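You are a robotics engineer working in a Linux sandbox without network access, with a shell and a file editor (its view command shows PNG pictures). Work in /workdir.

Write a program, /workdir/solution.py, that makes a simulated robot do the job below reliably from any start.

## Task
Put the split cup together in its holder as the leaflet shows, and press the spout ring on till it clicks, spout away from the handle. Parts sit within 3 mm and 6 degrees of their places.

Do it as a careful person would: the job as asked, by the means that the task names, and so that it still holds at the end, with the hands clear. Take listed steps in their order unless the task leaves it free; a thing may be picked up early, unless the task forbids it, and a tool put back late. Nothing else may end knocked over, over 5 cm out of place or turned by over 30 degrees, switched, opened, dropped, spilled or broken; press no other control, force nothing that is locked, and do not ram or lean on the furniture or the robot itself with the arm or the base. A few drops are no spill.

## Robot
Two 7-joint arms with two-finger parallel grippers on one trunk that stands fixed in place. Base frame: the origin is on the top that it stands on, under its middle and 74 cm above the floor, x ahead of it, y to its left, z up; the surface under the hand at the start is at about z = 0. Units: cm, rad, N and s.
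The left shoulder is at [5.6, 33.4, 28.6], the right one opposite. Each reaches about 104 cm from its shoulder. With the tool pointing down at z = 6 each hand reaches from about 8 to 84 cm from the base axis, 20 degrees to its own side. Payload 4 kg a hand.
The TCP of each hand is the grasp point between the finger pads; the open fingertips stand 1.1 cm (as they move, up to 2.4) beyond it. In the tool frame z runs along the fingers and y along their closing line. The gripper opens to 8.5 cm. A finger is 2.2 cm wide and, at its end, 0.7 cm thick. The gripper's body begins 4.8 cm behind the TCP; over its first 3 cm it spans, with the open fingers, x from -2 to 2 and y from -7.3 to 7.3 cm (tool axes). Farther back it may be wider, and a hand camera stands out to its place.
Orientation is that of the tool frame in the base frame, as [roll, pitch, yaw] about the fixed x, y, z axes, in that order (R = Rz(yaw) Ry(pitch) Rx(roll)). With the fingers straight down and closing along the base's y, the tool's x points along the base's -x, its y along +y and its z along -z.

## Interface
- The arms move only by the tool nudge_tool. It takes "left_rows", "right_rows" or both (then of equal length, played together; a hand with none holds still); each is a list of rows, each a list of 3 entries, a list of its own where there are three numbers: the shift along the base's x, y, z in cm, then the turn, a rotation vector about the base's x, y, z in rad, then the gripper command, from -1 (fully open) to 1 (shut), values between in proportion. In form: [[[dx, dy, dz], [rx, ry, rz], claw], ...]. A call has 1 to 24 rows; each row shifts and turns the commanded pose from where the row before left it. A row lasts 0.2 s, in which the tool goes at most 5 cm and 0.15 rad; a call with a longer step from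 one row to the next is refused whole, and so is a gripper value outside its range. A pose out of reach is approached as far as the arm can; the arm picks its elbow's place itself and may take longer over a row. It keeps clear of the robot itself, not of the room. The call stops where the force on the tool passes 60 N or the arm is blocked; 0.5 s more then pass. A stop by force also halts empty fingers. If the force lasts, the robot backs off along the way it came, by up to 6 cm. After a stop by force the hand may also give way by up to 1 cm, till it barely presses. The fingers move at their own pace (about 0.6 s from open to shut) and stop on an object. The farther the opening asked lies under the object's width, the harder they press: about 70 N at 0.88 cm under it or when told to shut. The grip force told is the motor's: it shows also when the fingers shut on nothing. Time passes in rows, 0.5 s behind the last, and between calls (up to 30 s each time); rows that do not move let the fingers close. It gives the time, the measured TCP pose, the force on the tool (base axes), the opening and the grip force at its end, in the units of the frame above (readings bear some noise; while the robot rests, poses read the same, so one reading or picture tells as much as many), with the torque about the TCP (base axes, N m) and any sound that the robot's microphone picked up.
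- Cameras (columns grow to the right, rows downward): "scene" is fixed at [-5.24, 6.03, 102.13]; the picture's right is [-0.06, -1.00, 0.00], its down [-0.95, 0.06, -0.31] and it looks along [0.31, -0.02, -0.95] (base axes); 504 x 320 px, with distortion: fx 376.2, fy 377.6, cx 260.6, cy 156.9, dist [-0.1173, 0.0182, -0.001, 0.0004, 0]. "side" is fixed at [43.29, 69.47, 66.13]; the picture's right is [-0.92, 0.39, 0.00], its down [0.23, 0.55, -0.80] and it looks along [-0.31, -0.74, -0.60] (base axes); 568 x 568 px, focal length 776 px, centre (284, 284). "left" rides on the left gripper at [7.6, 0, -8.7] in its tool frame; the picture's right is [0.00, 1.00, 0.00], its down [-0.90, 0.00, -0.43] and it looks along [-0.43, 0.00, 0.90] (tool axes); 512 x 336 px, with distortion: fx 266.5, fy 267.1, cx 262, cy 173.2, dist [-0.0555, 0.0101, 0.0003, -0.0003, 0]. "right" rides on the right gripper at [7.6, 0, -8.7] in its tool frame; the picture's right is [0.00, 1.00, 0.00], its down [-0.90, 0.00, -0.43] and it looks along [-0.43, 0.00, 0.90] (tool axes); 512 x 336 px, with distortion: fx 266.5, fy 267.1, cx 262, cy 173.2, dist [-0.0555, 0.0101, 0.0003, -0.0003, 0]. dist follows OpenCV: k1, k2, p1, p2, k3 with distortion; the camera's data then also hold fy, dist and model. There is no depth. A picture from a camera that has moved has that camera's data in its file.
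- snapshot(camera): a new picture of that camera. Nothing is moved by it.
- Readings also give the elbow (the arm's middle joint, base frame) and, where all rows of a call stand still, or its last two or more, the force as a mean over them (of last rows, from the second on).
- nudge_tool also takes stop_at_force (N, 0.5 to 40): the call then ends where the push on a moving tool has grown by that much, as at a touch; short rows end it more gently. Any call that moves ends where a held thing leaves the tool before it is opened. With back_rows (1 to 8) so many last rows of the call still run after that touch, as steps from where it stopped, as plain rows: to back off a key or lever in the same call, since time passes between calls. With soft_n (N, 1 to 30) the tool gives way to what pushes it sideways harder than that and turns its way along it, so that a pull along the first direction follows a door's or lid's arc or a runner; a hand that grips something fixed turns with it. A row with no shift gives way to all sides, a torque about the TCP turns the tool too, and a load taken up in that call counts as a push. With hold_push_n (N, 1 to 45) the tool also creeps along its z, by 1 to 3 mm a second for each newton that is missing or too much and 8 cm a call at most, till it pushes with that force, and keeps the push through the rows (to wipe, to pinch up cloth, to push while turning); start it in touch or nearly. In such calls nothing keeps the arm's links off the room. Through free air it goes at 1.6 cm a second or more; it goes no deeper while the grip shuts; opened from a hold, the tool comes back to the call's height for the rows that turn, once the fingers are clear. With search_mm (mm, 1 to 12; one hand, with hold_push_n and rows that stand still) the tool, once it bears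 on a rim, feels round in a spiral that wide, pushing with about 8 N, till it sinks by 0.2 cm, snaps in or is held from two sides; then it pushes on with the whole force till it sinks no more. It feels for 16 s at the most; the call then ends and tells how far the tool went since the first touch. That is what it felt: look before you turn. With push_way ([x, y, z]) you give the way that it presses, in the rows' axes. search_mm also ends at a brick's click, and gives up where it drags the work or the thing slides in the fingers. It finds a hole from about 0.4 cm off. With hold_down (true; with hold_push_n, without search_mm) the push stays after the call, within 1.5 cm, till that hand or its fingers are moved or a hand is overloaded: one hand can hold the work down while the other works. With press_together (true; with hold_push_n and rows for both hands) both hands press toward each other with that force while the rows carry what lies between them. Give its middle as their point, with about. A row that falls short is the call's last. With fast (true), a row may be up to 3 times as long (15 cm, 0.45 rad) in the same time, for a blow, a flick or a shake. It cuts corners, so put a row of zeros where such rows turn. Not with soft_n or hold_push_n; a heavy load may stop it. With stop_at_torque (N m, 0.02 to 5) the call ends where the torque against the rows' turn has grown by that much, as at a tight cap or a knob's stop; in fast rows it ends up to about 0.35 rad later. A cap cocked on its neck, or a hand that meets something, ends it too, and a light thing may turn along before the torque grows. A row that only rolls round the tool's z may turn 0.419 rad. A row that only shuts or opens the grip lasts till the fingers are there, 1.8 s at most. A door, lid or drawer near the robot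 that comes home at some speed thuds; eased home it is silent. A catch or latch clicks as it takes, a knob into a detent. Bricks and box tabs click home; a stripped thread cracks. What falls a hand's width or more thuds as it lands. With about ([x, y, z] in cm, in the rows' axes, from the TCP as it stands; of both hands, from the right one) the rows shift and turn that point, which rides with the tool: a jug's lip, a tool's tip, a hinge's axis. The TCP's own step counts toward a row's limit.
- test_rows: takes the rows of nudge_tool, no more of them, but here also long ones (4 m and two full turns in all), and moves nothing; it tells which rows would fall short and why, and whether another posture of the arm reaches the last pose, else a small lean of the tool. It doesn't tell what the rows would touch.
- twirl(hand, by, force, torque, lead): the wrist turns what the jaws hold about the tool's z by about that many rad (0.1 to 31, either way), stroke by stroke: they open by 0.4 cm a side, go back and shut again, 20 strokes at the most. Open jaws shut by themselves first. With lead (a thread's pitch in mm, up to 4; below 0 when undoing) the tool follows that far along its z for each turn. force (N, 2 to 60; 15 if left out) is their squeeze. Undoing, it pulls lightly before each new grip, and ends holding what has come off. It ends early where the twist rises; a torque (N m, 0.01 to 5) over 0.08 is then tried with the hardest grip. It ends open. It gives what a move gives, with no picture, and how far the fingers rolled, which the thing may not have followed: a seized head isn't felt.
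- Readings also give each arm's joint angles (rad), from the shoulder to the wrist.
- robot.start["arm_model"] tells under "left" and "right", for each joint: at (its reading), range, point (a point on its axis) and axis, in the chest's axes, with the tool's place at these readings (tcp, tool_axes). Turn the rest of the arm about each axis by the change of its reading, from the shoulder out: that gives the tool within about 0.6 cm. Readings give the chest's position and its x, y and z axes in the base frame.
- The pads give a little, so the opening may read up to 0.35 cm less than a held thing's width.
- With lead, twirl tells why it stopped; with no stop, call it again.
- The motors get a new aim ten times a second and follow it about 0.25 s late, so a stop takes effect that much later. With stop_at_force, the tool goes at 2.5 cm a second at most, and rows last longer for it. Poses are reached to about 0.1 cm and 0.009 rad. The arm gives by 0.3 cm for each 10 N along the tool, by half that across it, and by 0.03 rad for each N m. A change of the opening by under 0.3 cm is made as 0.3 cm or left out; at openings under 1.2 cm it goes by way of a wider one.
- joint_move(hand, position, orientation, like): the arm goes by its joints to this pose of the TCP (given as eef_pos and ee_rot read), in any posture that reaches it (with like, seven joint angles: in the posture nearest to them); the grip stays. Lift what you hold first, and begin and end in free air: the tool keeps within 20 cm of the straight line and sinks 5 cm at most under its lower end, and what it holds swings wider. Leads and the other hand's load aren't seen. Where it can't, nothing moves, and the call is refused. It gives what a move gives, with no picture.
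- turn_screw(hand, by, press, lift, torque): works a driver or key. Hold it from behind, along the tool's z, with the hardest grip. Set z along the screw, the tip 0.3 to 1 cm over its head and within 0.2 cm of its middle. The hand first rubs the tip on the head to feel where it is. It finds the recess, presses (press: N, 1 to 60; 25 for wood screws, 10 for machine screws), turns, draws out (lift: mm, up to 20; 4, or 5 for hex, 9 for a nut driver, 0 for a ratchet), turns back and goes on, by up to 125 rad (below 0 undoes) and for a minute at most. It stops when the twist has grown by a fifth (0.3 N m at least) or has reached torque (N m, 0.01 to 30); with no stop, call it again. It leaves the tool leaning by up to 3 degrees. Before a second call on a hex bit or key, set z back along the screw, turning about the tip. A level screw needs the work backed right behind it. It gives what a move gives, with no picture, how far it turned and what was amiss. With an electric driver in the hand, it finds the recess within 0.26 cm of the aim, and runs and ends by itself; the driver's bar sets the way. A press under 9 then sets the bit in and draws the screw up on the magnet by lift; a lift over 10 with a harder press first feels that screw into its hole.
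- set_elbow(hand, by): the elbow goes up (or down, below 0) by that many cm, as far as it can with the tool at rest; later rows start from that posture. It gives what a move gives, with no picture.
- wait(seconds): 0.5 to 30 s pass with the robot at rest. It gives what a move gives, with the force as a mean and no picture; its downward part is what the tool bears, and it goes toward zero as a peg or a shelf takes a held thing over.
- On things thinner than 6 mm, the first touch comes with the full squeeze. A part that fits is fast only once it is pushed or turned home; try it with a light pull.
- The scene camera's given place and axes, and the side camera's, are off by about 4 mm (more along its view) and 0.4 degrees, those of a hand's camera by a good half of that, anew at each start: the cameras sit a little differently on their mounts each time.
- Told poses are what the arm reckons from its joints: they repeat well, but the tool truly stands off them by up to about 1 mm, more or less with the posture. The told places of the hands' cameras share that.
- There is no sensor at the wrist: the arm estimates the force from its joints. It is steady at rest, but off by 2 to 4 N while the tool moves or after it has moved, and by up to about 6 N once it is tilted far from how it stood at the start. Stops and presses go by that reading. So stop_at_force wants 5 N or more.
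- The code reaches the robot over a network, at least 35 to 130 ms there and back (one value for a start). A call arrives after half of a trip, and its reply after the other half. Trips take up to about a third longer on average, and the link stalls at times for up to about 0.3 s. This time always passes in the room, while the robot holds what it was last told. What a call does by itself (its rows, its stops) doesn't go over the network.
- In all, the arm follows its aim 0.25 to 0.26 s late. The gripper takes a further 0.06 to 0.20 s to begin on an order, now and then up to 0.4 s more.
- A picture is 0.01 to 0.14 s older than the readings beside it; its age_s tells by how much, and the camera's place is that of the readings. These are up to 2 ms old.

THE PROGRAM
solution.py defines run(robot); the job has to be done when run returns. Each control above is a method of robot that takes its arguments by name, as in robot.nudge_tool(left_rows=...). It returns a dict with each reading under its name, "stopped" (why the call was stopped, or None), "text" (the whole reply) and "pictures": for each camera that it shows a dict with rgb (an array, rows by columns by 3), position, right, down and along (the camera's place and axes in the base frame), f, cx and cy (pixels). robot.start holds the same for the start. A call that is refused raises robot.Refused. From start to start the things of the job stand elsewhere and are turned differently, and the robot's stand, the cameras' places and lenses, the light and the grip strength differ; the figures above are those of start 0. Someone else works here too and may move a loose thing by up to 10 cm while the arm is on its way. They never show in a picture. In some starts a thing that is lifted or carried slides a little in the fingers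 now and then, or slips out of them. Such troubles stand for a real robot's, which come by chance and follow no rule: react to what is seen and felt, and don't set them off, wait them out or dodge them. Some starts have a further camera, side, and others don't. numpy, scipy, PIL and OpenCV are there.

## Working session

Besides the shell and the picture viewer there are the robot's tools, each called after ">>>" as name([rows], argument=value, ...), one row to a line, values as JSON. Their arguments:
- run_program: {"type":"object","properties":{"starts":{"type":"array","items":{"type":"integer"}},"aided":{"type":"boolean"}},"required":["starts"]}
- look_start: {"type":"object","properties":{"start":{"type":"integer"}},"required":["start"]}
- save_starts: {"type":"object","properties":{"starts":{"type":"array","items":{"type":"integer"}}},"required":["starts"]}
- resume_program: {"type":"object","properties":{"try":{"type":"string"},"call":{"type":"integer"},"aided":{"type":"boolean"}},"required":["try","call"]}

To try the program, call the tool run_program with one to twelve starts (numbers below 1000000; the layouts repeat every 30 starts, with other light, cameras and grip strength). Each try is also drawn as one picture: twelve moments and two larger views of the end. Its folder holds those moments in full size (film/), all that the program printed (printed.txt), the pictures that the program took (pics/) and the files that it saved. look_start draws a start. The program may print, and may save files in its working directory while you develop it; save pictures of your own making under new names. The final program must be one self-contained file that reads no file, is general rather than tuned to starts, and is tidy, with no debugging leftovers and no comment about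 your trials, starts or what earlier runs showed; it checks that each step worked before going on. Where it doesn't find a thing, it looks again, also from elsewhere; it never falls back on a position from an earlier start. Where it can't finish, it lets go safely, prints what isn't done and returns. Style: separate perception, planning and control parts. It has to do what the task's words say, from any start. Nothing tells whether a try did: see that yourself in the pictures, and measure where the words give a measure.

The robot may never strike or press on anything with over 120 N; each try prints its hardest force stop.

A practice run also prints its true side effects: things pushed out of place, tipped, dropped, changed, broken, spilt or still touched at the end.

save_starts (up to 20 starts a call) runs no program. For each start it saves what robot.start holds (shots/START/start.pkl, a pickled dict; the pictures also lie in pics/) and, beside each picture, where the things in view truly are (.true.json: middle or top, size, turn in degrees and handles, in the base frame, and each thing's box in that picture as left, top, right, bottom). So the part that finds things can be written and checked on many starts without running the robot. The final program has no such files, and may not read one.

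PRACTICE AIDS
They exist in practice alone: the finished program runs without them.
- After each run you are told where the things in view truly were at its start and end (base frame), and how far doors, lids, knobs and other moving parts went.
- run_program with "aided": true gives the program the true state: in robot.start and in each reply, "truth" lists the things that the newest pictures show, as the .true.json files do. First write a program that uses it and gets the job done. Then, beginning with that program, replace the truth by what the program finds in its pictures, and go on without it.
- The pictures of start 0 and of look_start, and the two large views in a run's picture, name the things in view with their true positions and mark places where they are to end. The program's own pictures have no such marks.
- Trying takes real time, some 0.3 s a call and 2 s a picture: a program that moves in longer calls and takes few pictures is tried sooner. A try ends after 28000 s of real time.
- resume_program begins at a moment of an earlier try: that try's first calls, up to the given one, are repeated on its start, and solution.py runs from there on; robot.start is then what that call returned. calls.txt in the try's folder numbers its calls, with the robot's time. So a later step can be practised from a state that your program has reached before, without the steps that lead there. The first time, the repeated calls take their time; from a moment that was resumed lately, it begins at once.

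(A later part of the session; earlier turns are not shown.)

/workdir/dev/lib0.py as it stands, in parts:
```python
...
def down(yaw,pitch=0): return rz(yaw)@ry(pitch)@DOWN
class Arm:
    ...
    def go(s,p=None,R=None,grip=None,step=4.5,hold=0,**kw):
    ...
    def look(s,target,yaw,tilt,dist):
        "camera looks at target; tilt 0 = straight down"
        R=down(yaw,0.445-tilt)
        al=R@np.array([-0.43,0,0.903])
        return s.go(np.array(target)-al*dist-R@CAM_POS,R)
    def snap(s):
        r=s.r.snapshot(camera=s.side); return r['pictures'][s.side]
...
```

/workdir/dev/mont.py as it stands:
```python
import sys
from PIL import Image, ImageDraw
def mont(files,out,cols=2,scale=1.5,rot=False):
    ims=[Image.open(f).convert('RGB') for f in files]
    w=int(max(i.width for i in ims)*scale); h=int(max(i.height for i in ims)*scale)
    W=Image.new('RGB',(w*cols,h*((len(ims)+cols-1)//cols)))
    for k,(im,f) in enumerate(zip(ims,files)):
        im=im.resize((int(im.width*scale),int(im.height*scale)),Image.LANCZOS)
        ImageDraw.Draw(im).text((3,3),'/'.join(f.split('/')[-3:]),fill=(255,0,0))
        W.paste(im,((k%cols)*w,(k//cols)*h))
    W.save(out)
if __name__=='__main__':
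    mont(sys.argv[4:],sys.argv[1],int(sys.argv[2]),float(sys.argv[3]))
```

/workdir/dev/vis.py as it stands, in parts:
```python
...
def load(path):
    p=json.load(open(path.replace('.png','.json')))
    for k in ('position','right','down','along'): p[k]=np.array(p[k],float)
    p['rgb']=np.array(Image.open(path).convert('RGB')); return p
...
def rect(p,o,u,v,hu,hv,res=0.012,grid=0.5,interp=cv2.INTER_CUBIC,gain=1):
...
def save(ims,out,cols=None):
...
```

View /workdir/v/a.png

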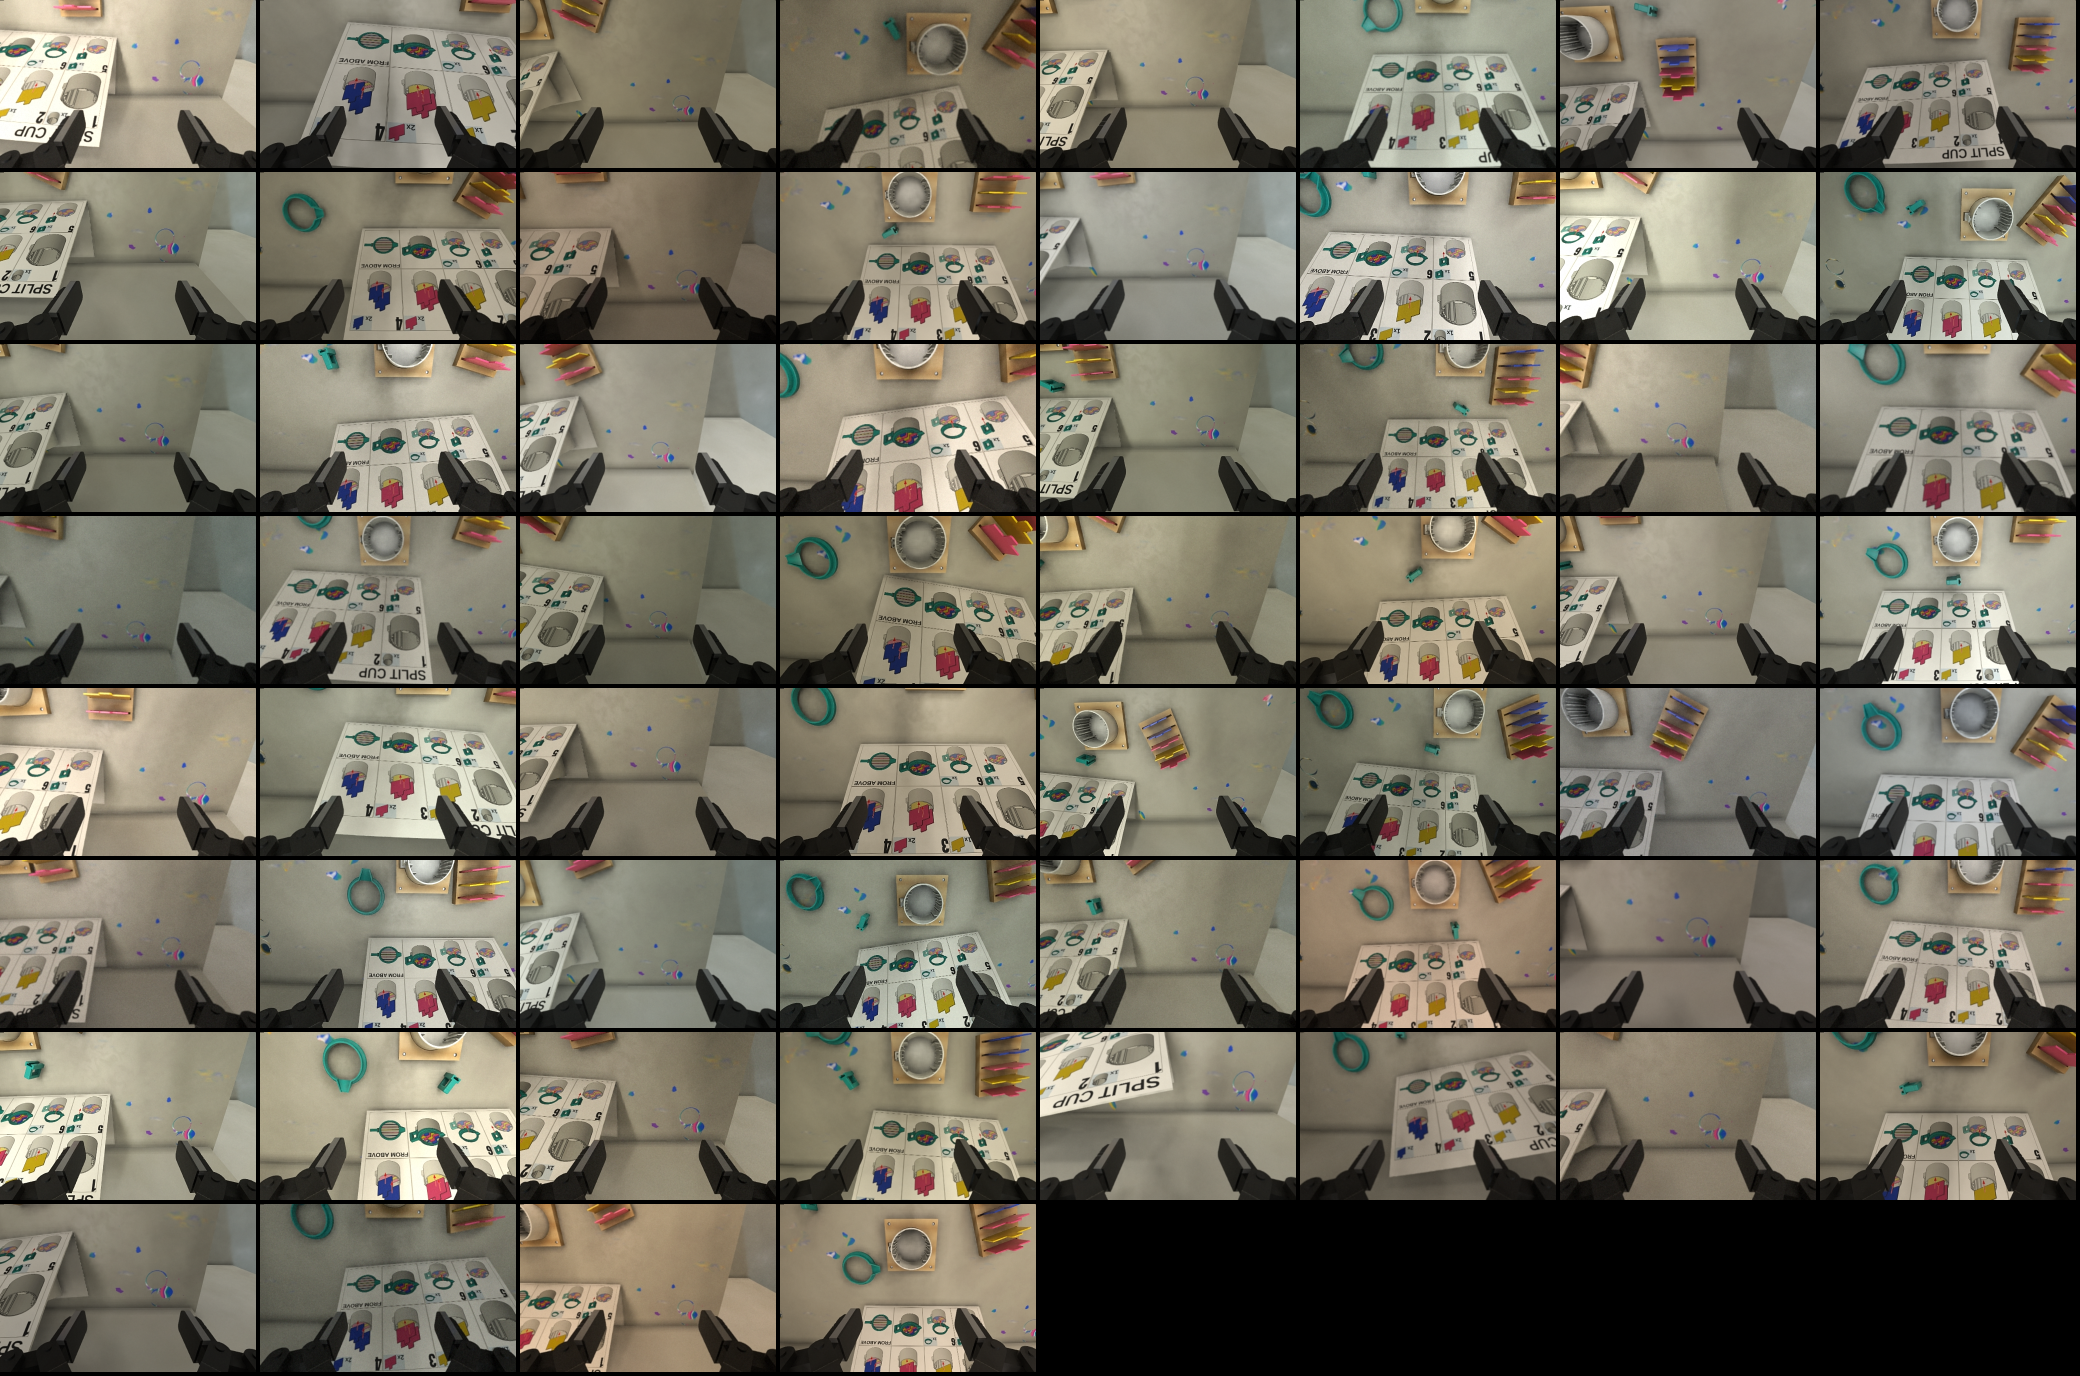

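View /workdir/v/b.png

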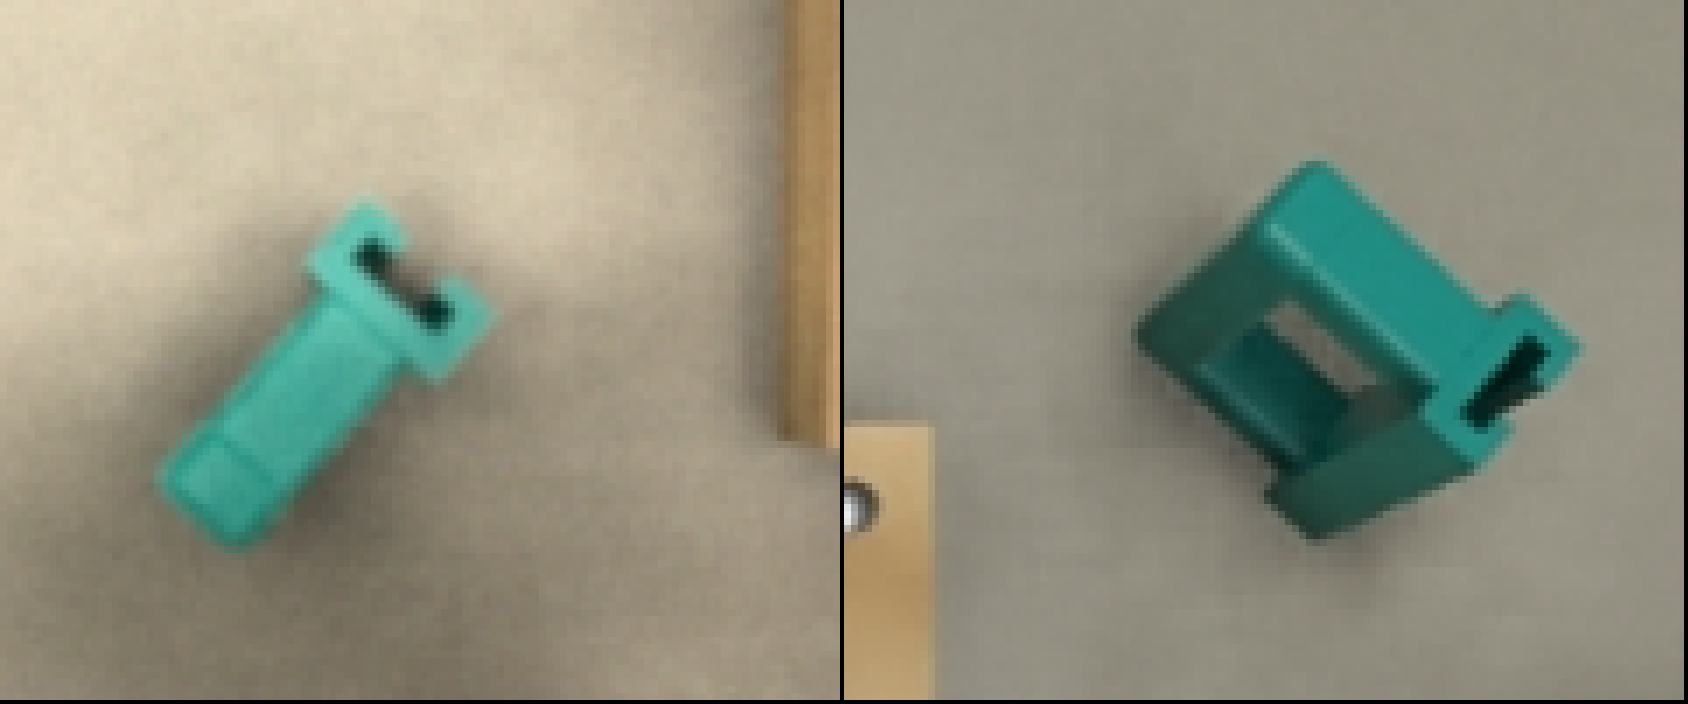

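```bash
cd /workdir; cat > dev/e2.py <<'E'
def run(robot):
    st={'last':robot.start}
    L=Arm(robot,'left',st); R=Arm(robot,'right',st)
    R.go(R.p+[0,0,8]); L.go([40,42,36])
    c=[25,5,6]
    R.go([30,0,34])
    for yaw,tilt,d in [(0,0,22),(0,0.45,24),(np.pi/2,0.45,24),(np.pi/2,0,22),(np.pi,0,22),(np.pi,0.4,24)]:
        R.look(c,yaw,tilt,d); R.snap()
    R.go([28,-12,24],down(np.pi/2))
    h=[24,-11,3]
    for yaw,tilt,d in [(np.pi,0,19),(np.pi,0.5,20),(np.pi/2,0.0,19),(np.pi/2,0.7,19),(np.pi/4,0.6,19),(0,0.6,20),(0,0.0,19)]:
        R.look(h,yaw,tilt,d); R.snap()
    R.go(R.p+[0,0,6])
    g=[29.2,-28.6,1]
    for yaw,tilt,d in [(0,0,19),(0,0.5,19),(np.pi/2,0.8,19),(np.pi/2,0.0,19),(np.pi,0.7,19),(2.3,1.0,21)]:
        R.look(g,yaw,tilt,d); R.snap()
    R.go(R.p+[0,0,10])
    R.look([0,0,8],np.pi/2,0.0,40); R.snap()
    R.look([0,0,8],np.pi/2,1.1,30); R.snap()
    R.look([0,0,8],np.pi*0.85,1.0,30); R.snap()
    R.go([30,-25,30],down(np.pi/2))
    L.go([30,30,30])
    k=[23.6,29.3,7]
    for yaw,tilt,d in [(0,0,23),(0,0.5,25),(-np.pi/2,0.0,23),(-np.pi/2,0.7,24),(-np.pi*0.8,0.7,24),(-np.pi,0.7,24)]:
        L.look(k,yaw,tilt,d); L.snap()
    L.go(L.p+[0,0,10])
    L.go([30,12,22],down(-np.pi/2))
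    R.look([30,12,27],np.pi/2,np.pi/2,30); R.snap()
    for g in (0,0.45,0.7,1):
        L.go(grip=g); R.snap()
    L.go(R=down(0),grip=0); R.snap()
    L.go(grip=-1)
    R.go([30,-20,34],down(np.pi/2))
    R.look([35,-18,0],0,0,47); R.snap()
    L.go([30,30,34]); L.look([30,18,0],0,0,47); L.snap()
    robot.snapshot(camera='scene')
E
cat dev/lib0.py dev/e2.py > solution.py
```

```text
(no output)
```

>>> run_program(starts=[6], aided=true)

```text
start 6: the program ran to its end; ended at 93 s after 86 calls; force stops 0; side effects: none; picture: runs/005_start6/film.png
truly, at the start (base frame, cm): medium divider middle [23.6, 29.3, 5.4], turned -176.0 degrees; narrow divider middle [17.2, 28.9, 5.4], turned -176.0 degrees; wide divider middle [26.8, 29.5, 5.4], turned -176.0 degrees; medium divider middle [30.0, 29.7, 5.4], turned -176.0 degrees; narrow divider middle [20.4, 29.1, 5.4], turned -176.0 degrees; cup handle middle [24.0, -11.0, 2.4], turned -96.0 degrees; spout ring middle [29.2, -28.6, 1.2], turned -133.0 degrees; cup leaflet middle [50.1, -6.4, 13.3], turned -92.0 degrees; split cup middle [25.0, 4.4, 4.6], turned -180.0 degrees; divider rack middle [23.6, 29.3, 1.3], turned -86.0 degrees
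truly, at the end (base frame, cm): medium divider middle [23.6, 29.3, 5.4], turned -176.0 degrees; narrow divider middle [17.2, 28.9, 5.4], turned -176.0 degrees; wide divider middle [26.8, 29.5, 5.4], turned -176.0 degrees; medium divider middle [30.0, 29.7, 5.4], turned -176.0 degrees; narrow divider middle [20.4, 29.1, 5.4], turned -176.0 degrees; cup handle middle [24.0, -11.0, 2.4], turned -96.0 degrees; spout ring middle [29.2, -28.6, 1.2], turned -133.0 degrees; cup leaflet middle [50.1, -6.4, 13.3], turned -92.0 degrees; split cup middle [25.0, 4.4, 4.6], turned -180.0 degrees; divider rack middle [23.6, 29.3, 1.3], turned -86.0 degrees
 err [ 0.06 -0.03  0.02] 0.004 F [0.1, 1.3, -1.7] T [-0.39, 0.23, 0.19] w 8.51 0.1 stop None t 55.9 pics []
left go [19.69 29.3  20.68] err [ 1.46  0.05 -0.33] 0.102 F [0.1, 0.5, -0.5] T [-0.07, 0.0, -0.12] w 8.51 0.0 stop None t 58.5 pics []
left go [23.6  26.17 18.88] err [-0.07  0.06  0.06] 0.006 F [1.5, 1.2, -0.2] T [-0.45, 0.22, 0.14] w 8.51 0.0 stop None t 61.5 pics []
left go [23.6  35.2  18.87] err [ 0.02  0.05 -0.05] 0.003 F [-1.4, -0.5, -0.4] T [-0.13, -0.31, 0.11] w 8.51 0.1 stop None t 63.5 pics []
left go [28.38 32.77 18.87] err [ 0.02 -0.08  0.02] 0.002 F [-1.9, 0.1, -0.9] T [-0.35, -0.24, 0.13] w 8.51 0.0 stop None t 65.5 pics []
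left go [29.5  29.3  18.87] err [-0.03  0.03  0.04] 0.002 F [-0.8, 0.7, -2.3] T [-0.22, -0.01, -0.06] w 8.51 0.0 stop None t 67.2 pics []
left go [29.47 29.33 28.91] err [-0.04  0.05  0.05] 0.005 F [0.2, 1.7, -0.3] T [-0.19, 0.04, 0.04] w 8.51 0.0 stop None t 68.4 pics []
left go [30 12 22] err [ 0.1  -0.06 -0.04] 0.003 F [1.0, -0.2, 0.1] T [-0.16, 0.17, 0.24] w 8.51 0.1 stop None t 71.6 pics []
right go [30.   -6.88 30.13] err [-0.05  0.05  0.01] 0.007 F [1.3, 0.4, 0.2] T [-0.18, -0.25, 0.29] w 8.51 0.0 stop None t 74.0 pics []
left go [30.1  11.94 21.96] err [ 0.01 -0.03  0.  ] 0.0 F [0.0, 0.1, -0.2] T [-0.22, 0.03, 0.23] w 4.28 0.0 stop None t 75.7 pics []
left go [30.11 11.91 21.96] err [0. 0. 0.] 0.0 F [0.1, 0.2, -0.2] T [-0.24, 0.03, 0.23] w 2.35 0.1 stop None t 76.8 pics []
left go [30.11 11.91 21.96] err [ 0.    0.01 -0.01] 0.0 F [0.3, 0.0, -0.2] T [-0.21, 0.06, 0.23] w 1.29 0.1 stop None t 77.8 pics []
left go [30.11 11.92 21.95] err [0. 0. 0.] 0.0 F [0.1, -0.2, -0.3] T [-0.17, 0.04, 0.22] w 0.0 28.2 stop None t 78.8 pics []
left go [30.11 11.92 21.95] err [-0.06  0.06  0.02] 0.004 F [-0.5, 1.4, -0.8] T [-0.25, 0.1, 0.05] w 4.23 0.1 stop None t 82.9 pics []
left go [30.05 11.98 21.97] err [-0.03 -0.03  0.  ] 0.001 F [0.1, -0.2, -0.9] T [-0.04, 0.21, 0.04] w 8.51 0.0 stop None t 84.2 pics []
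right go [ 30 -20  34] err [0.12 0.07 0.  ] 0.004 F [2.6, 1.1, 0.2] T [-0.23, 0.5, -0.07] w 8.51 0.0 stop None t 86.5 pics []
right go [ 38.14 -18.    35.88] err [-0.02  0.05  0.05] 0.007 F [0.7, -0.1, 0.8] T [-0.21, -0.03, 0.17] w 8.51 0.1 stop None t 89.5 pics []
left go [30 30 34] err [0.02 0.05 0.03] 0.006 F [-0.2, 1.8, -1.6] T [-0.26, -0.13, 0.02] w 8.51 0.0 stop None t 91.1 pics []
left go [33.14 18.   35.88] err [ 0.07  0.01 -0.03] 0.009 F [0.0, 1.6, -1.4] T [-0.45, 0.04, 0.24] w 8.51 0.0 stop None t 92.5 pics []
```

```bash
cd /workdir; P=runs/005_start6/pics; F=($(ls $P/*.png | grep -v /000_)); echo ${#F[@]}; python3 dev/mont.py v/a.png 4 0.95 ${F[@]:0:20};  python3 dev/mont.py v/b.png 4 0.95 ${F[@]:20:20}; cut -c1-75 runs/005_start6/printed.txt | awk '{print NR": "$0}' | grep -v ' 0\.00[0-9]' | head
```

```text
37
3: right go [30  0 34] err [-0.08 -0.08  0.04] 0.0 F [1.9, 0.5, 0.5] T [-0.23,
7: right go [25.    8.13 16.88] err [ 0.    0.04 -0.04] 0.01 F [0.4, -1.1, 0.0
8: right go [21.87  5.   16.88] err [ 1.78  1.88 -0.15] 0.981 F [0.9, -1.4, -1
9: right go [27.13  5.   19.08] err [-3.5   1.89 -2.3 ] 1.056 F [1.4, -1.7, -1
10: right go [ 28 -12  24] err [-0.05 -0.14 -0.05] 0.01 F [1.2, 0.7, -0.1] T [-
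12: right go [ 25.51 -11.    12.29] err [-4.59  0.14 -1.39] 0.502 F [0.4, -1.9,
17: right go [ 27.13 -11.    10.88] err [ 0.09 -0.05 -0.09] 0.01 F [1.6, 0.5, 0
21: right go [ 29.2  -32.07   8.73] err [-0.67  3.    0.73] 1.395 F [-0.8, 0.0,
23: right go [ 31.88 -28.6    9.04] err [-1.91  2.07 -0.13] 1.102 F [0.7, -0.3,
24: right go [ 33.61 -33.54   8.97] err [-3.64  7.01 -0.06] 0.787 F [0.4, -0.2,
```

View /workdir/v/a.png

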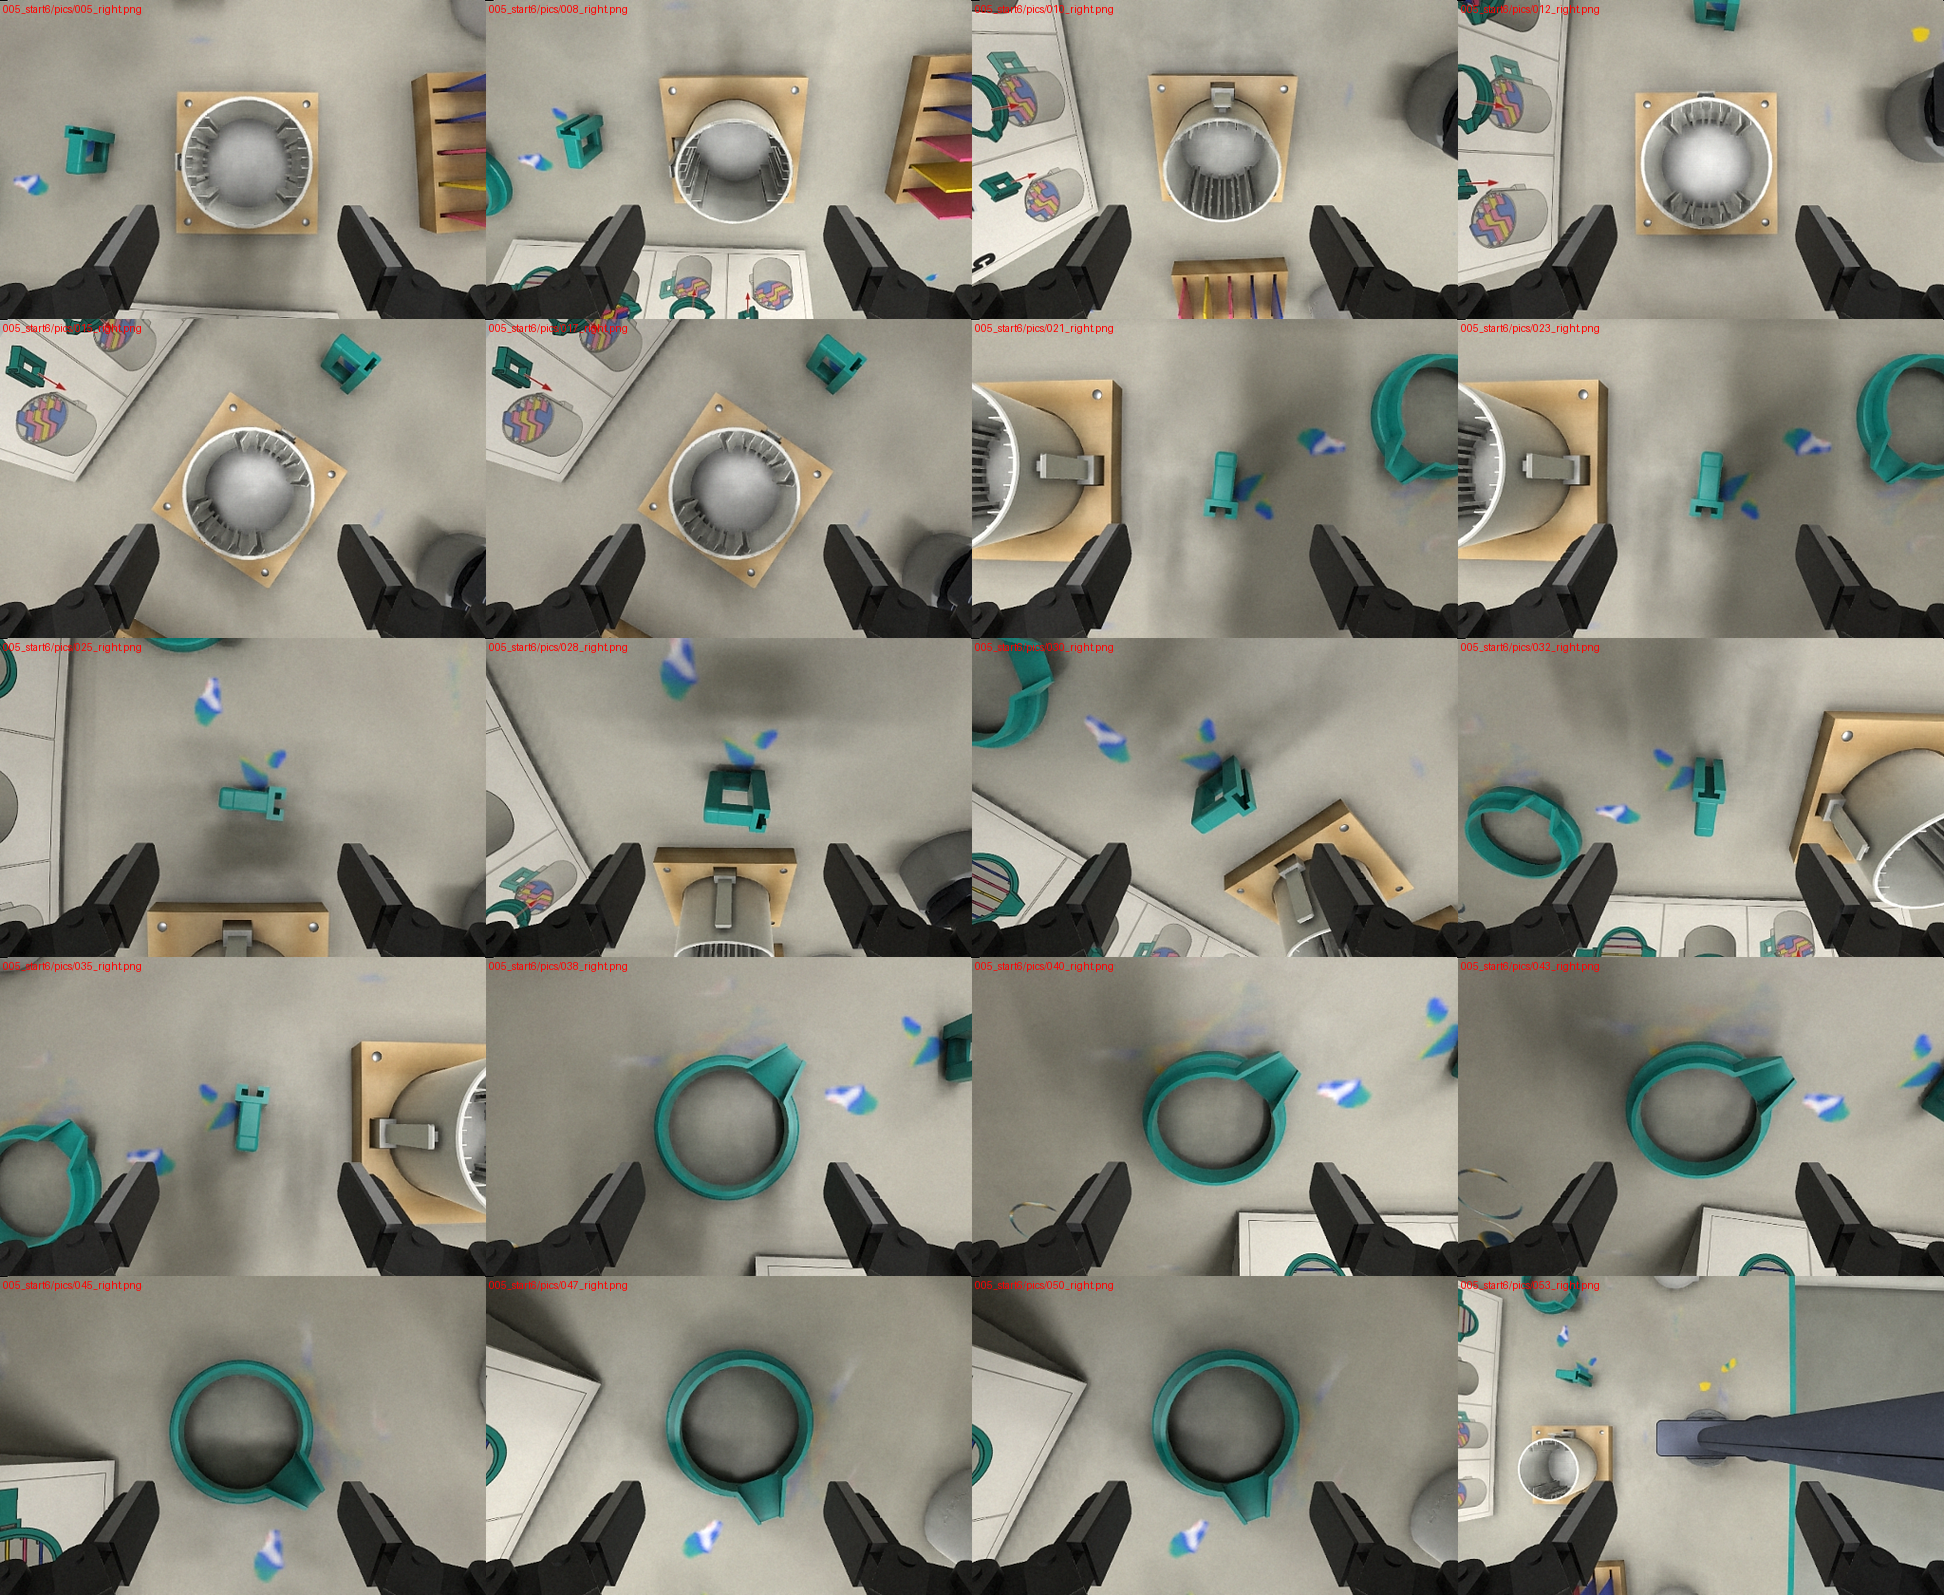

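View /workdir/v/b.png

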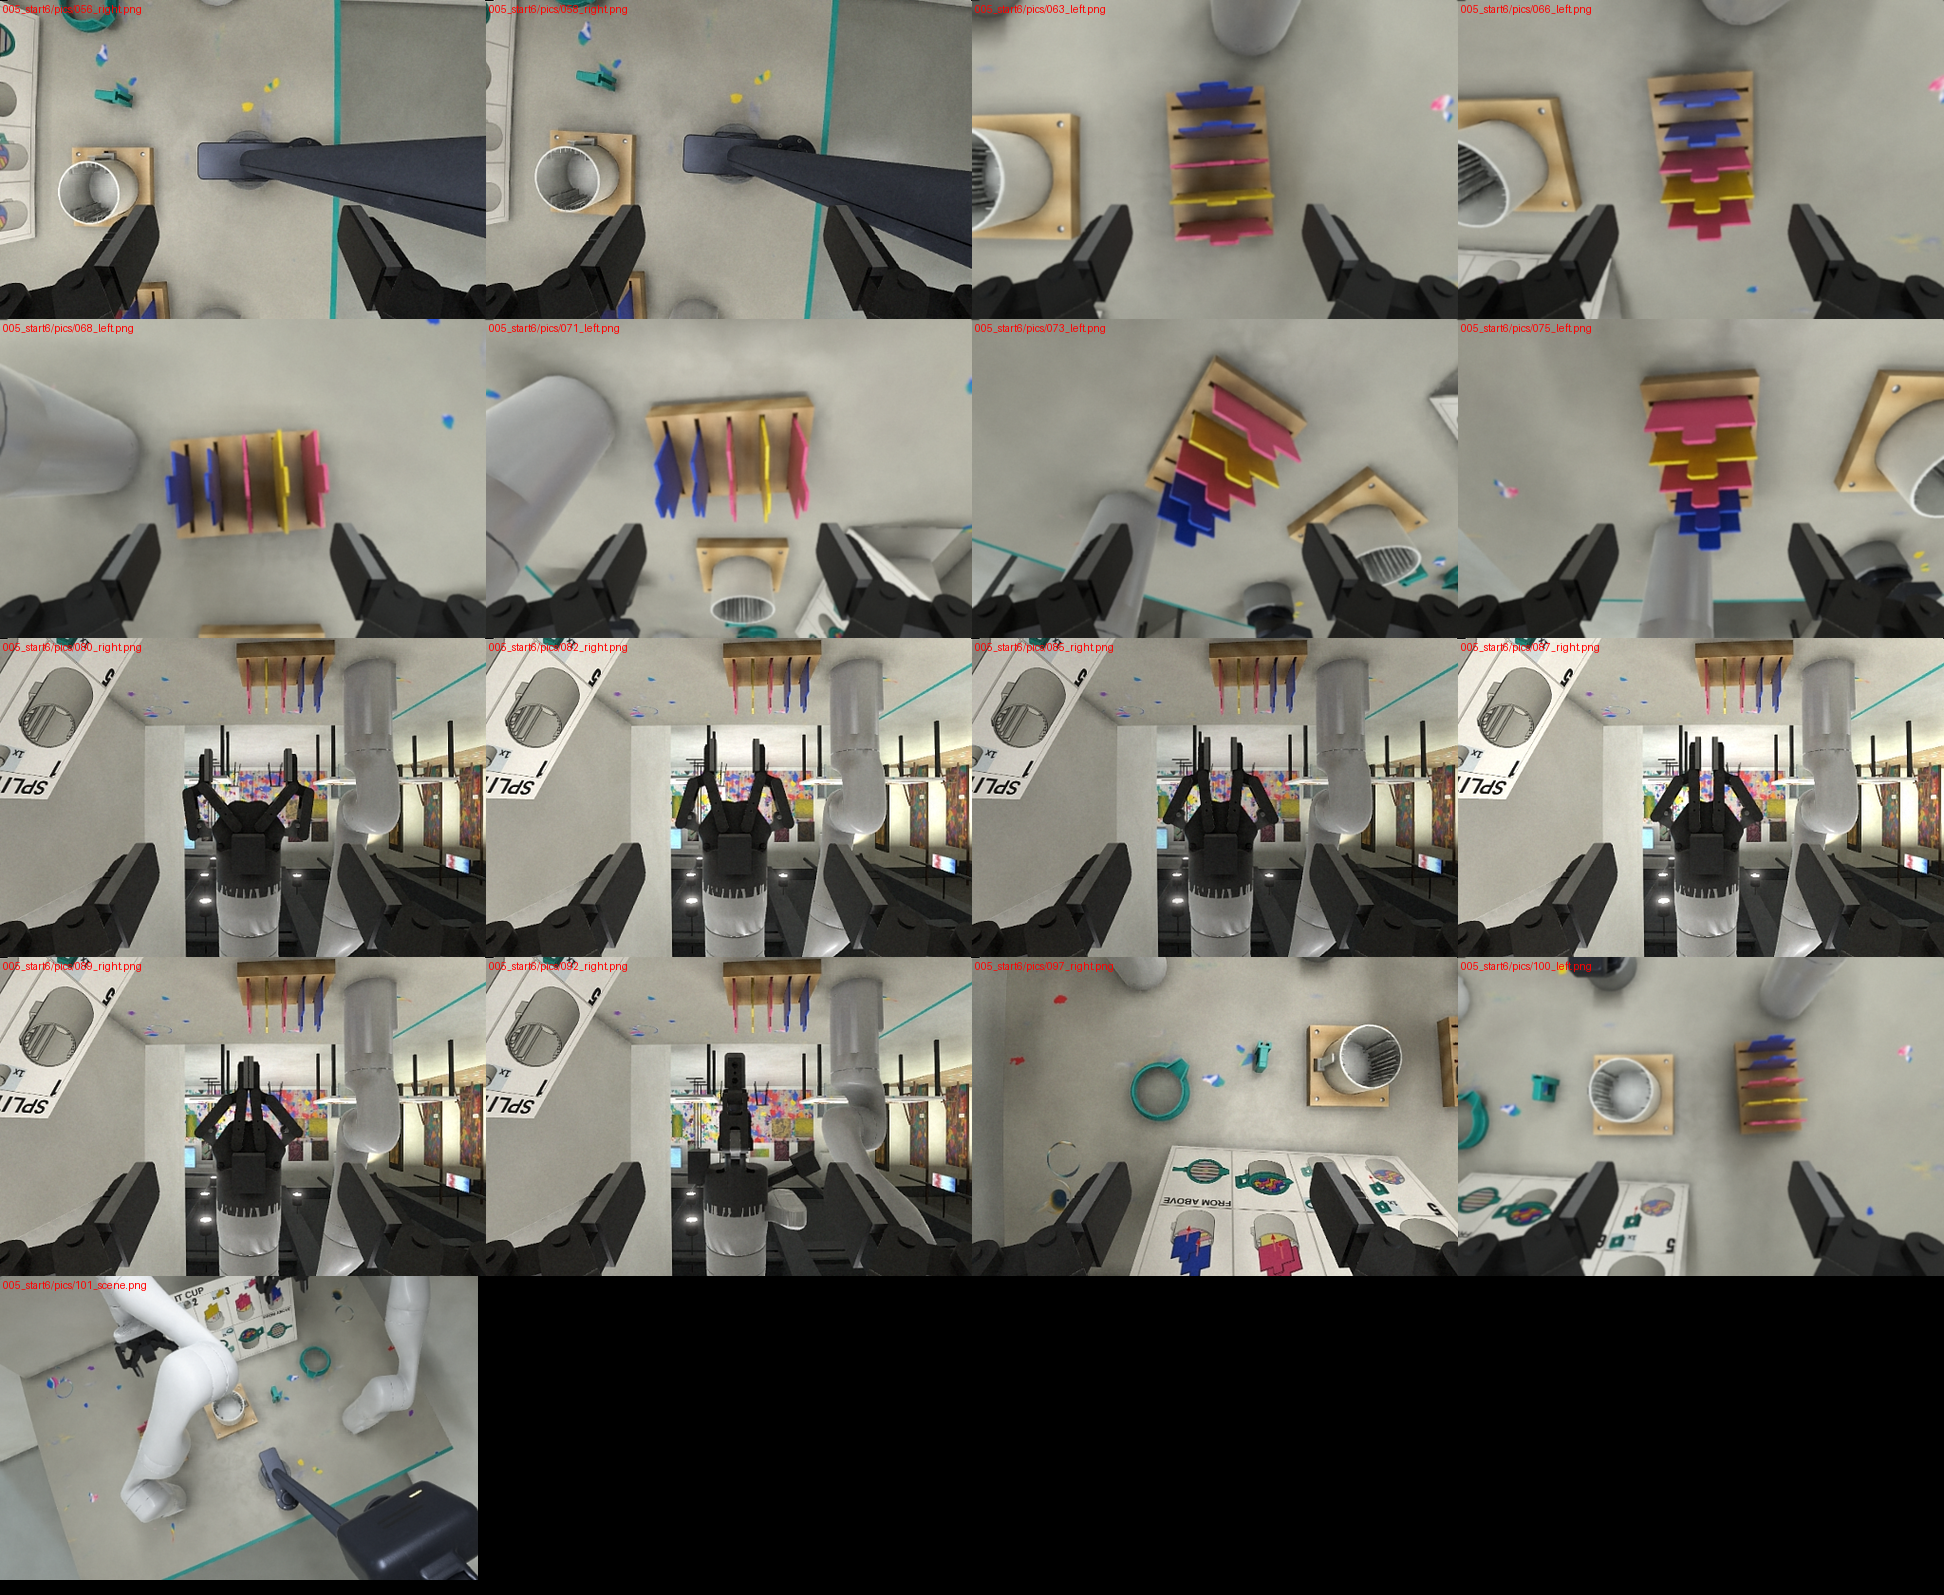

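```bash
cd /workdir/dev; python3 -c "
from vis import *
P='../runs/005_start6/pics/'
ims=[rect(load(P+f+'_right.png'),[30.1,11.92,21.96+7],[1,0,0],[0,0,1],8,11,0.035,grid=1,gain=2) for f in ('080','082','085')]
ims.append(rect(load(P+'092_right.png'),[30.1,11.92,21.96+7],[1,0,0],[0,0,1],11,11,0.035,grid=1,gain=2))
save([np.hstack(ims)],'../v/a.png')
ims=[rect(load(P+f+'_right.png'),[0,0,z],[1,0,0],[0,1,0],12,7,0.04,grid=1,gain=1.5) for z in (10,13) for f in ('053','056','058') ]
save(ims,'../v/b.png',3)
for f in ('053','056','058'): print(load(P+f+'_right.png')['position'])
"
```

```text
[ 0.11 -0.08 48.05]
[ 0.05 -0.99 47.34]
[ 1.38 -2.1  46.2 ]
```

View /workdir/v/a.png

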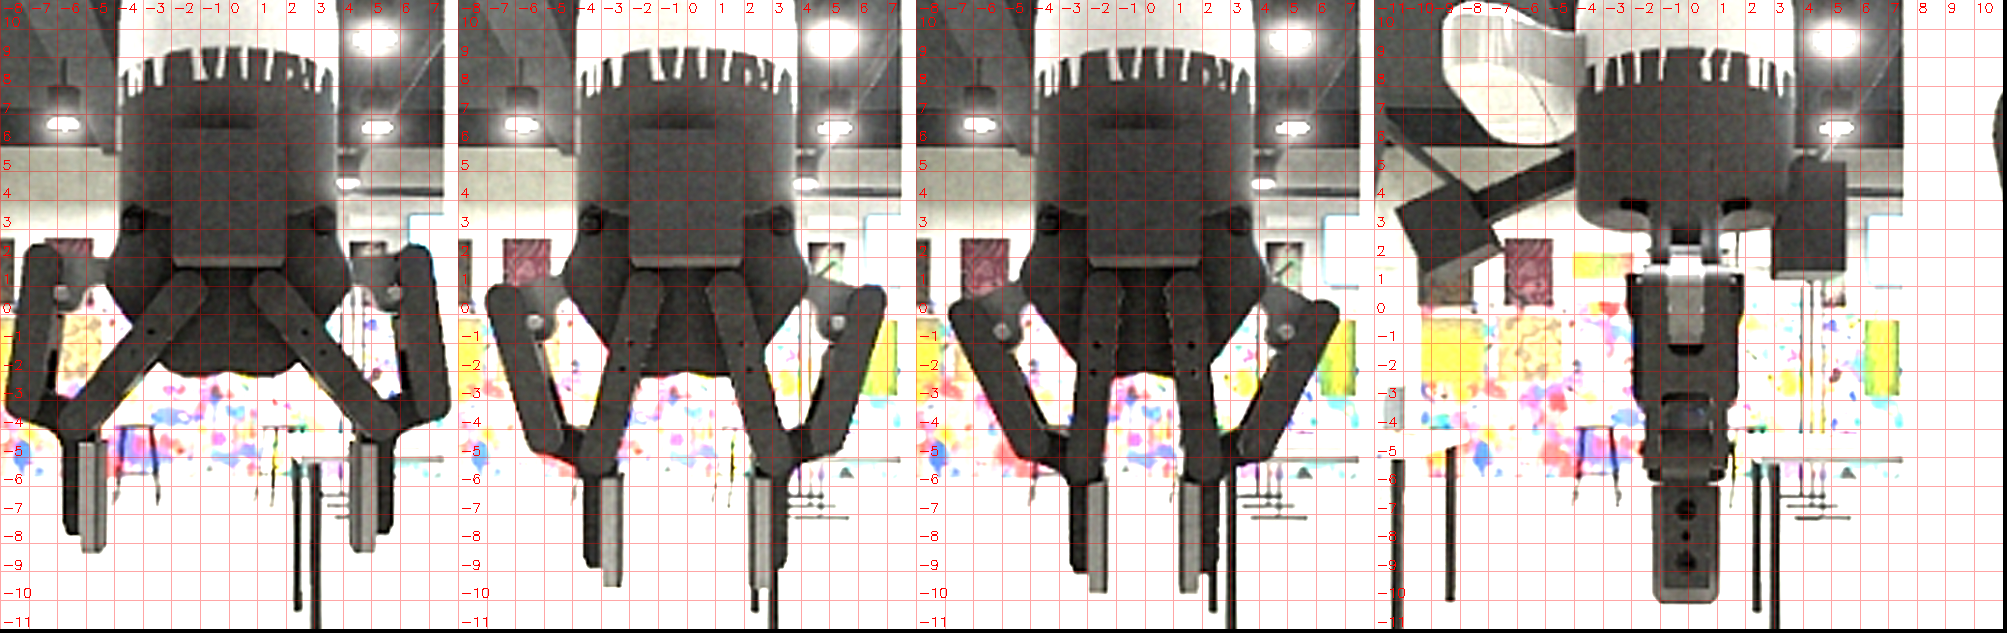

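```bash
cd /workdir/dev; python3 -c "
from vis import *
P='../runs/005_start6/pics/'
def ax(deg):
    a=np.radians(deg); return np.array([np.cos(a),np.sin(a),0]),np.array([-np.sin(a),np.cos(a),0])
u,v=ax(-96); z=np.array([0,0,1.]); c=np.array([24,-11,0.])
ims=[rect(load(P+f+'_right.png'),c+z*4.8,v,-u,3,3,0.012) for f in ('021','025','035')]
ims.append(rect(load(P+'028_right.png'),c+z*2.4+u*0.7,v,z,3,3,0.012))
ims.append(rect(load(P+'005_right.png'),c+z*2.4-u*0.7,v,z,3,3,0.012))
ims.append(rect(load(P+'032_right.png'),c+z*2.4-v*2.2,u,z,3,3,0.012))
save(ims,'../v/a.png',3)
u,v=ax(-133); c=np.array([29.2,-28.6,0.])
ims=[rect(load(P+f+'_right.png'),c+z*h,u,v,7,7,0.025) for f,h in (('038',2.4),('038',0.9),('043',2.4))]
P0='../runs/004_start0/pics/'
u,v=ax(179)
ims.append(rect(load(P0+'027_left.png'),[20.55,17.4,5.4],v,z,6,6,0.0215))
ims.append(rect(load(P0+'032_left.png'),[20.55,17.4,5.4],v,z,6,6,0.0215))
u,v=ax(-176)
ims.append(rect(load(P+'075_left.png'),[30.15,29.7,5.4],v,z,6,6,0.0215))
save(ims,'../v/b.png',3)
"
```

```text
(no output)
```

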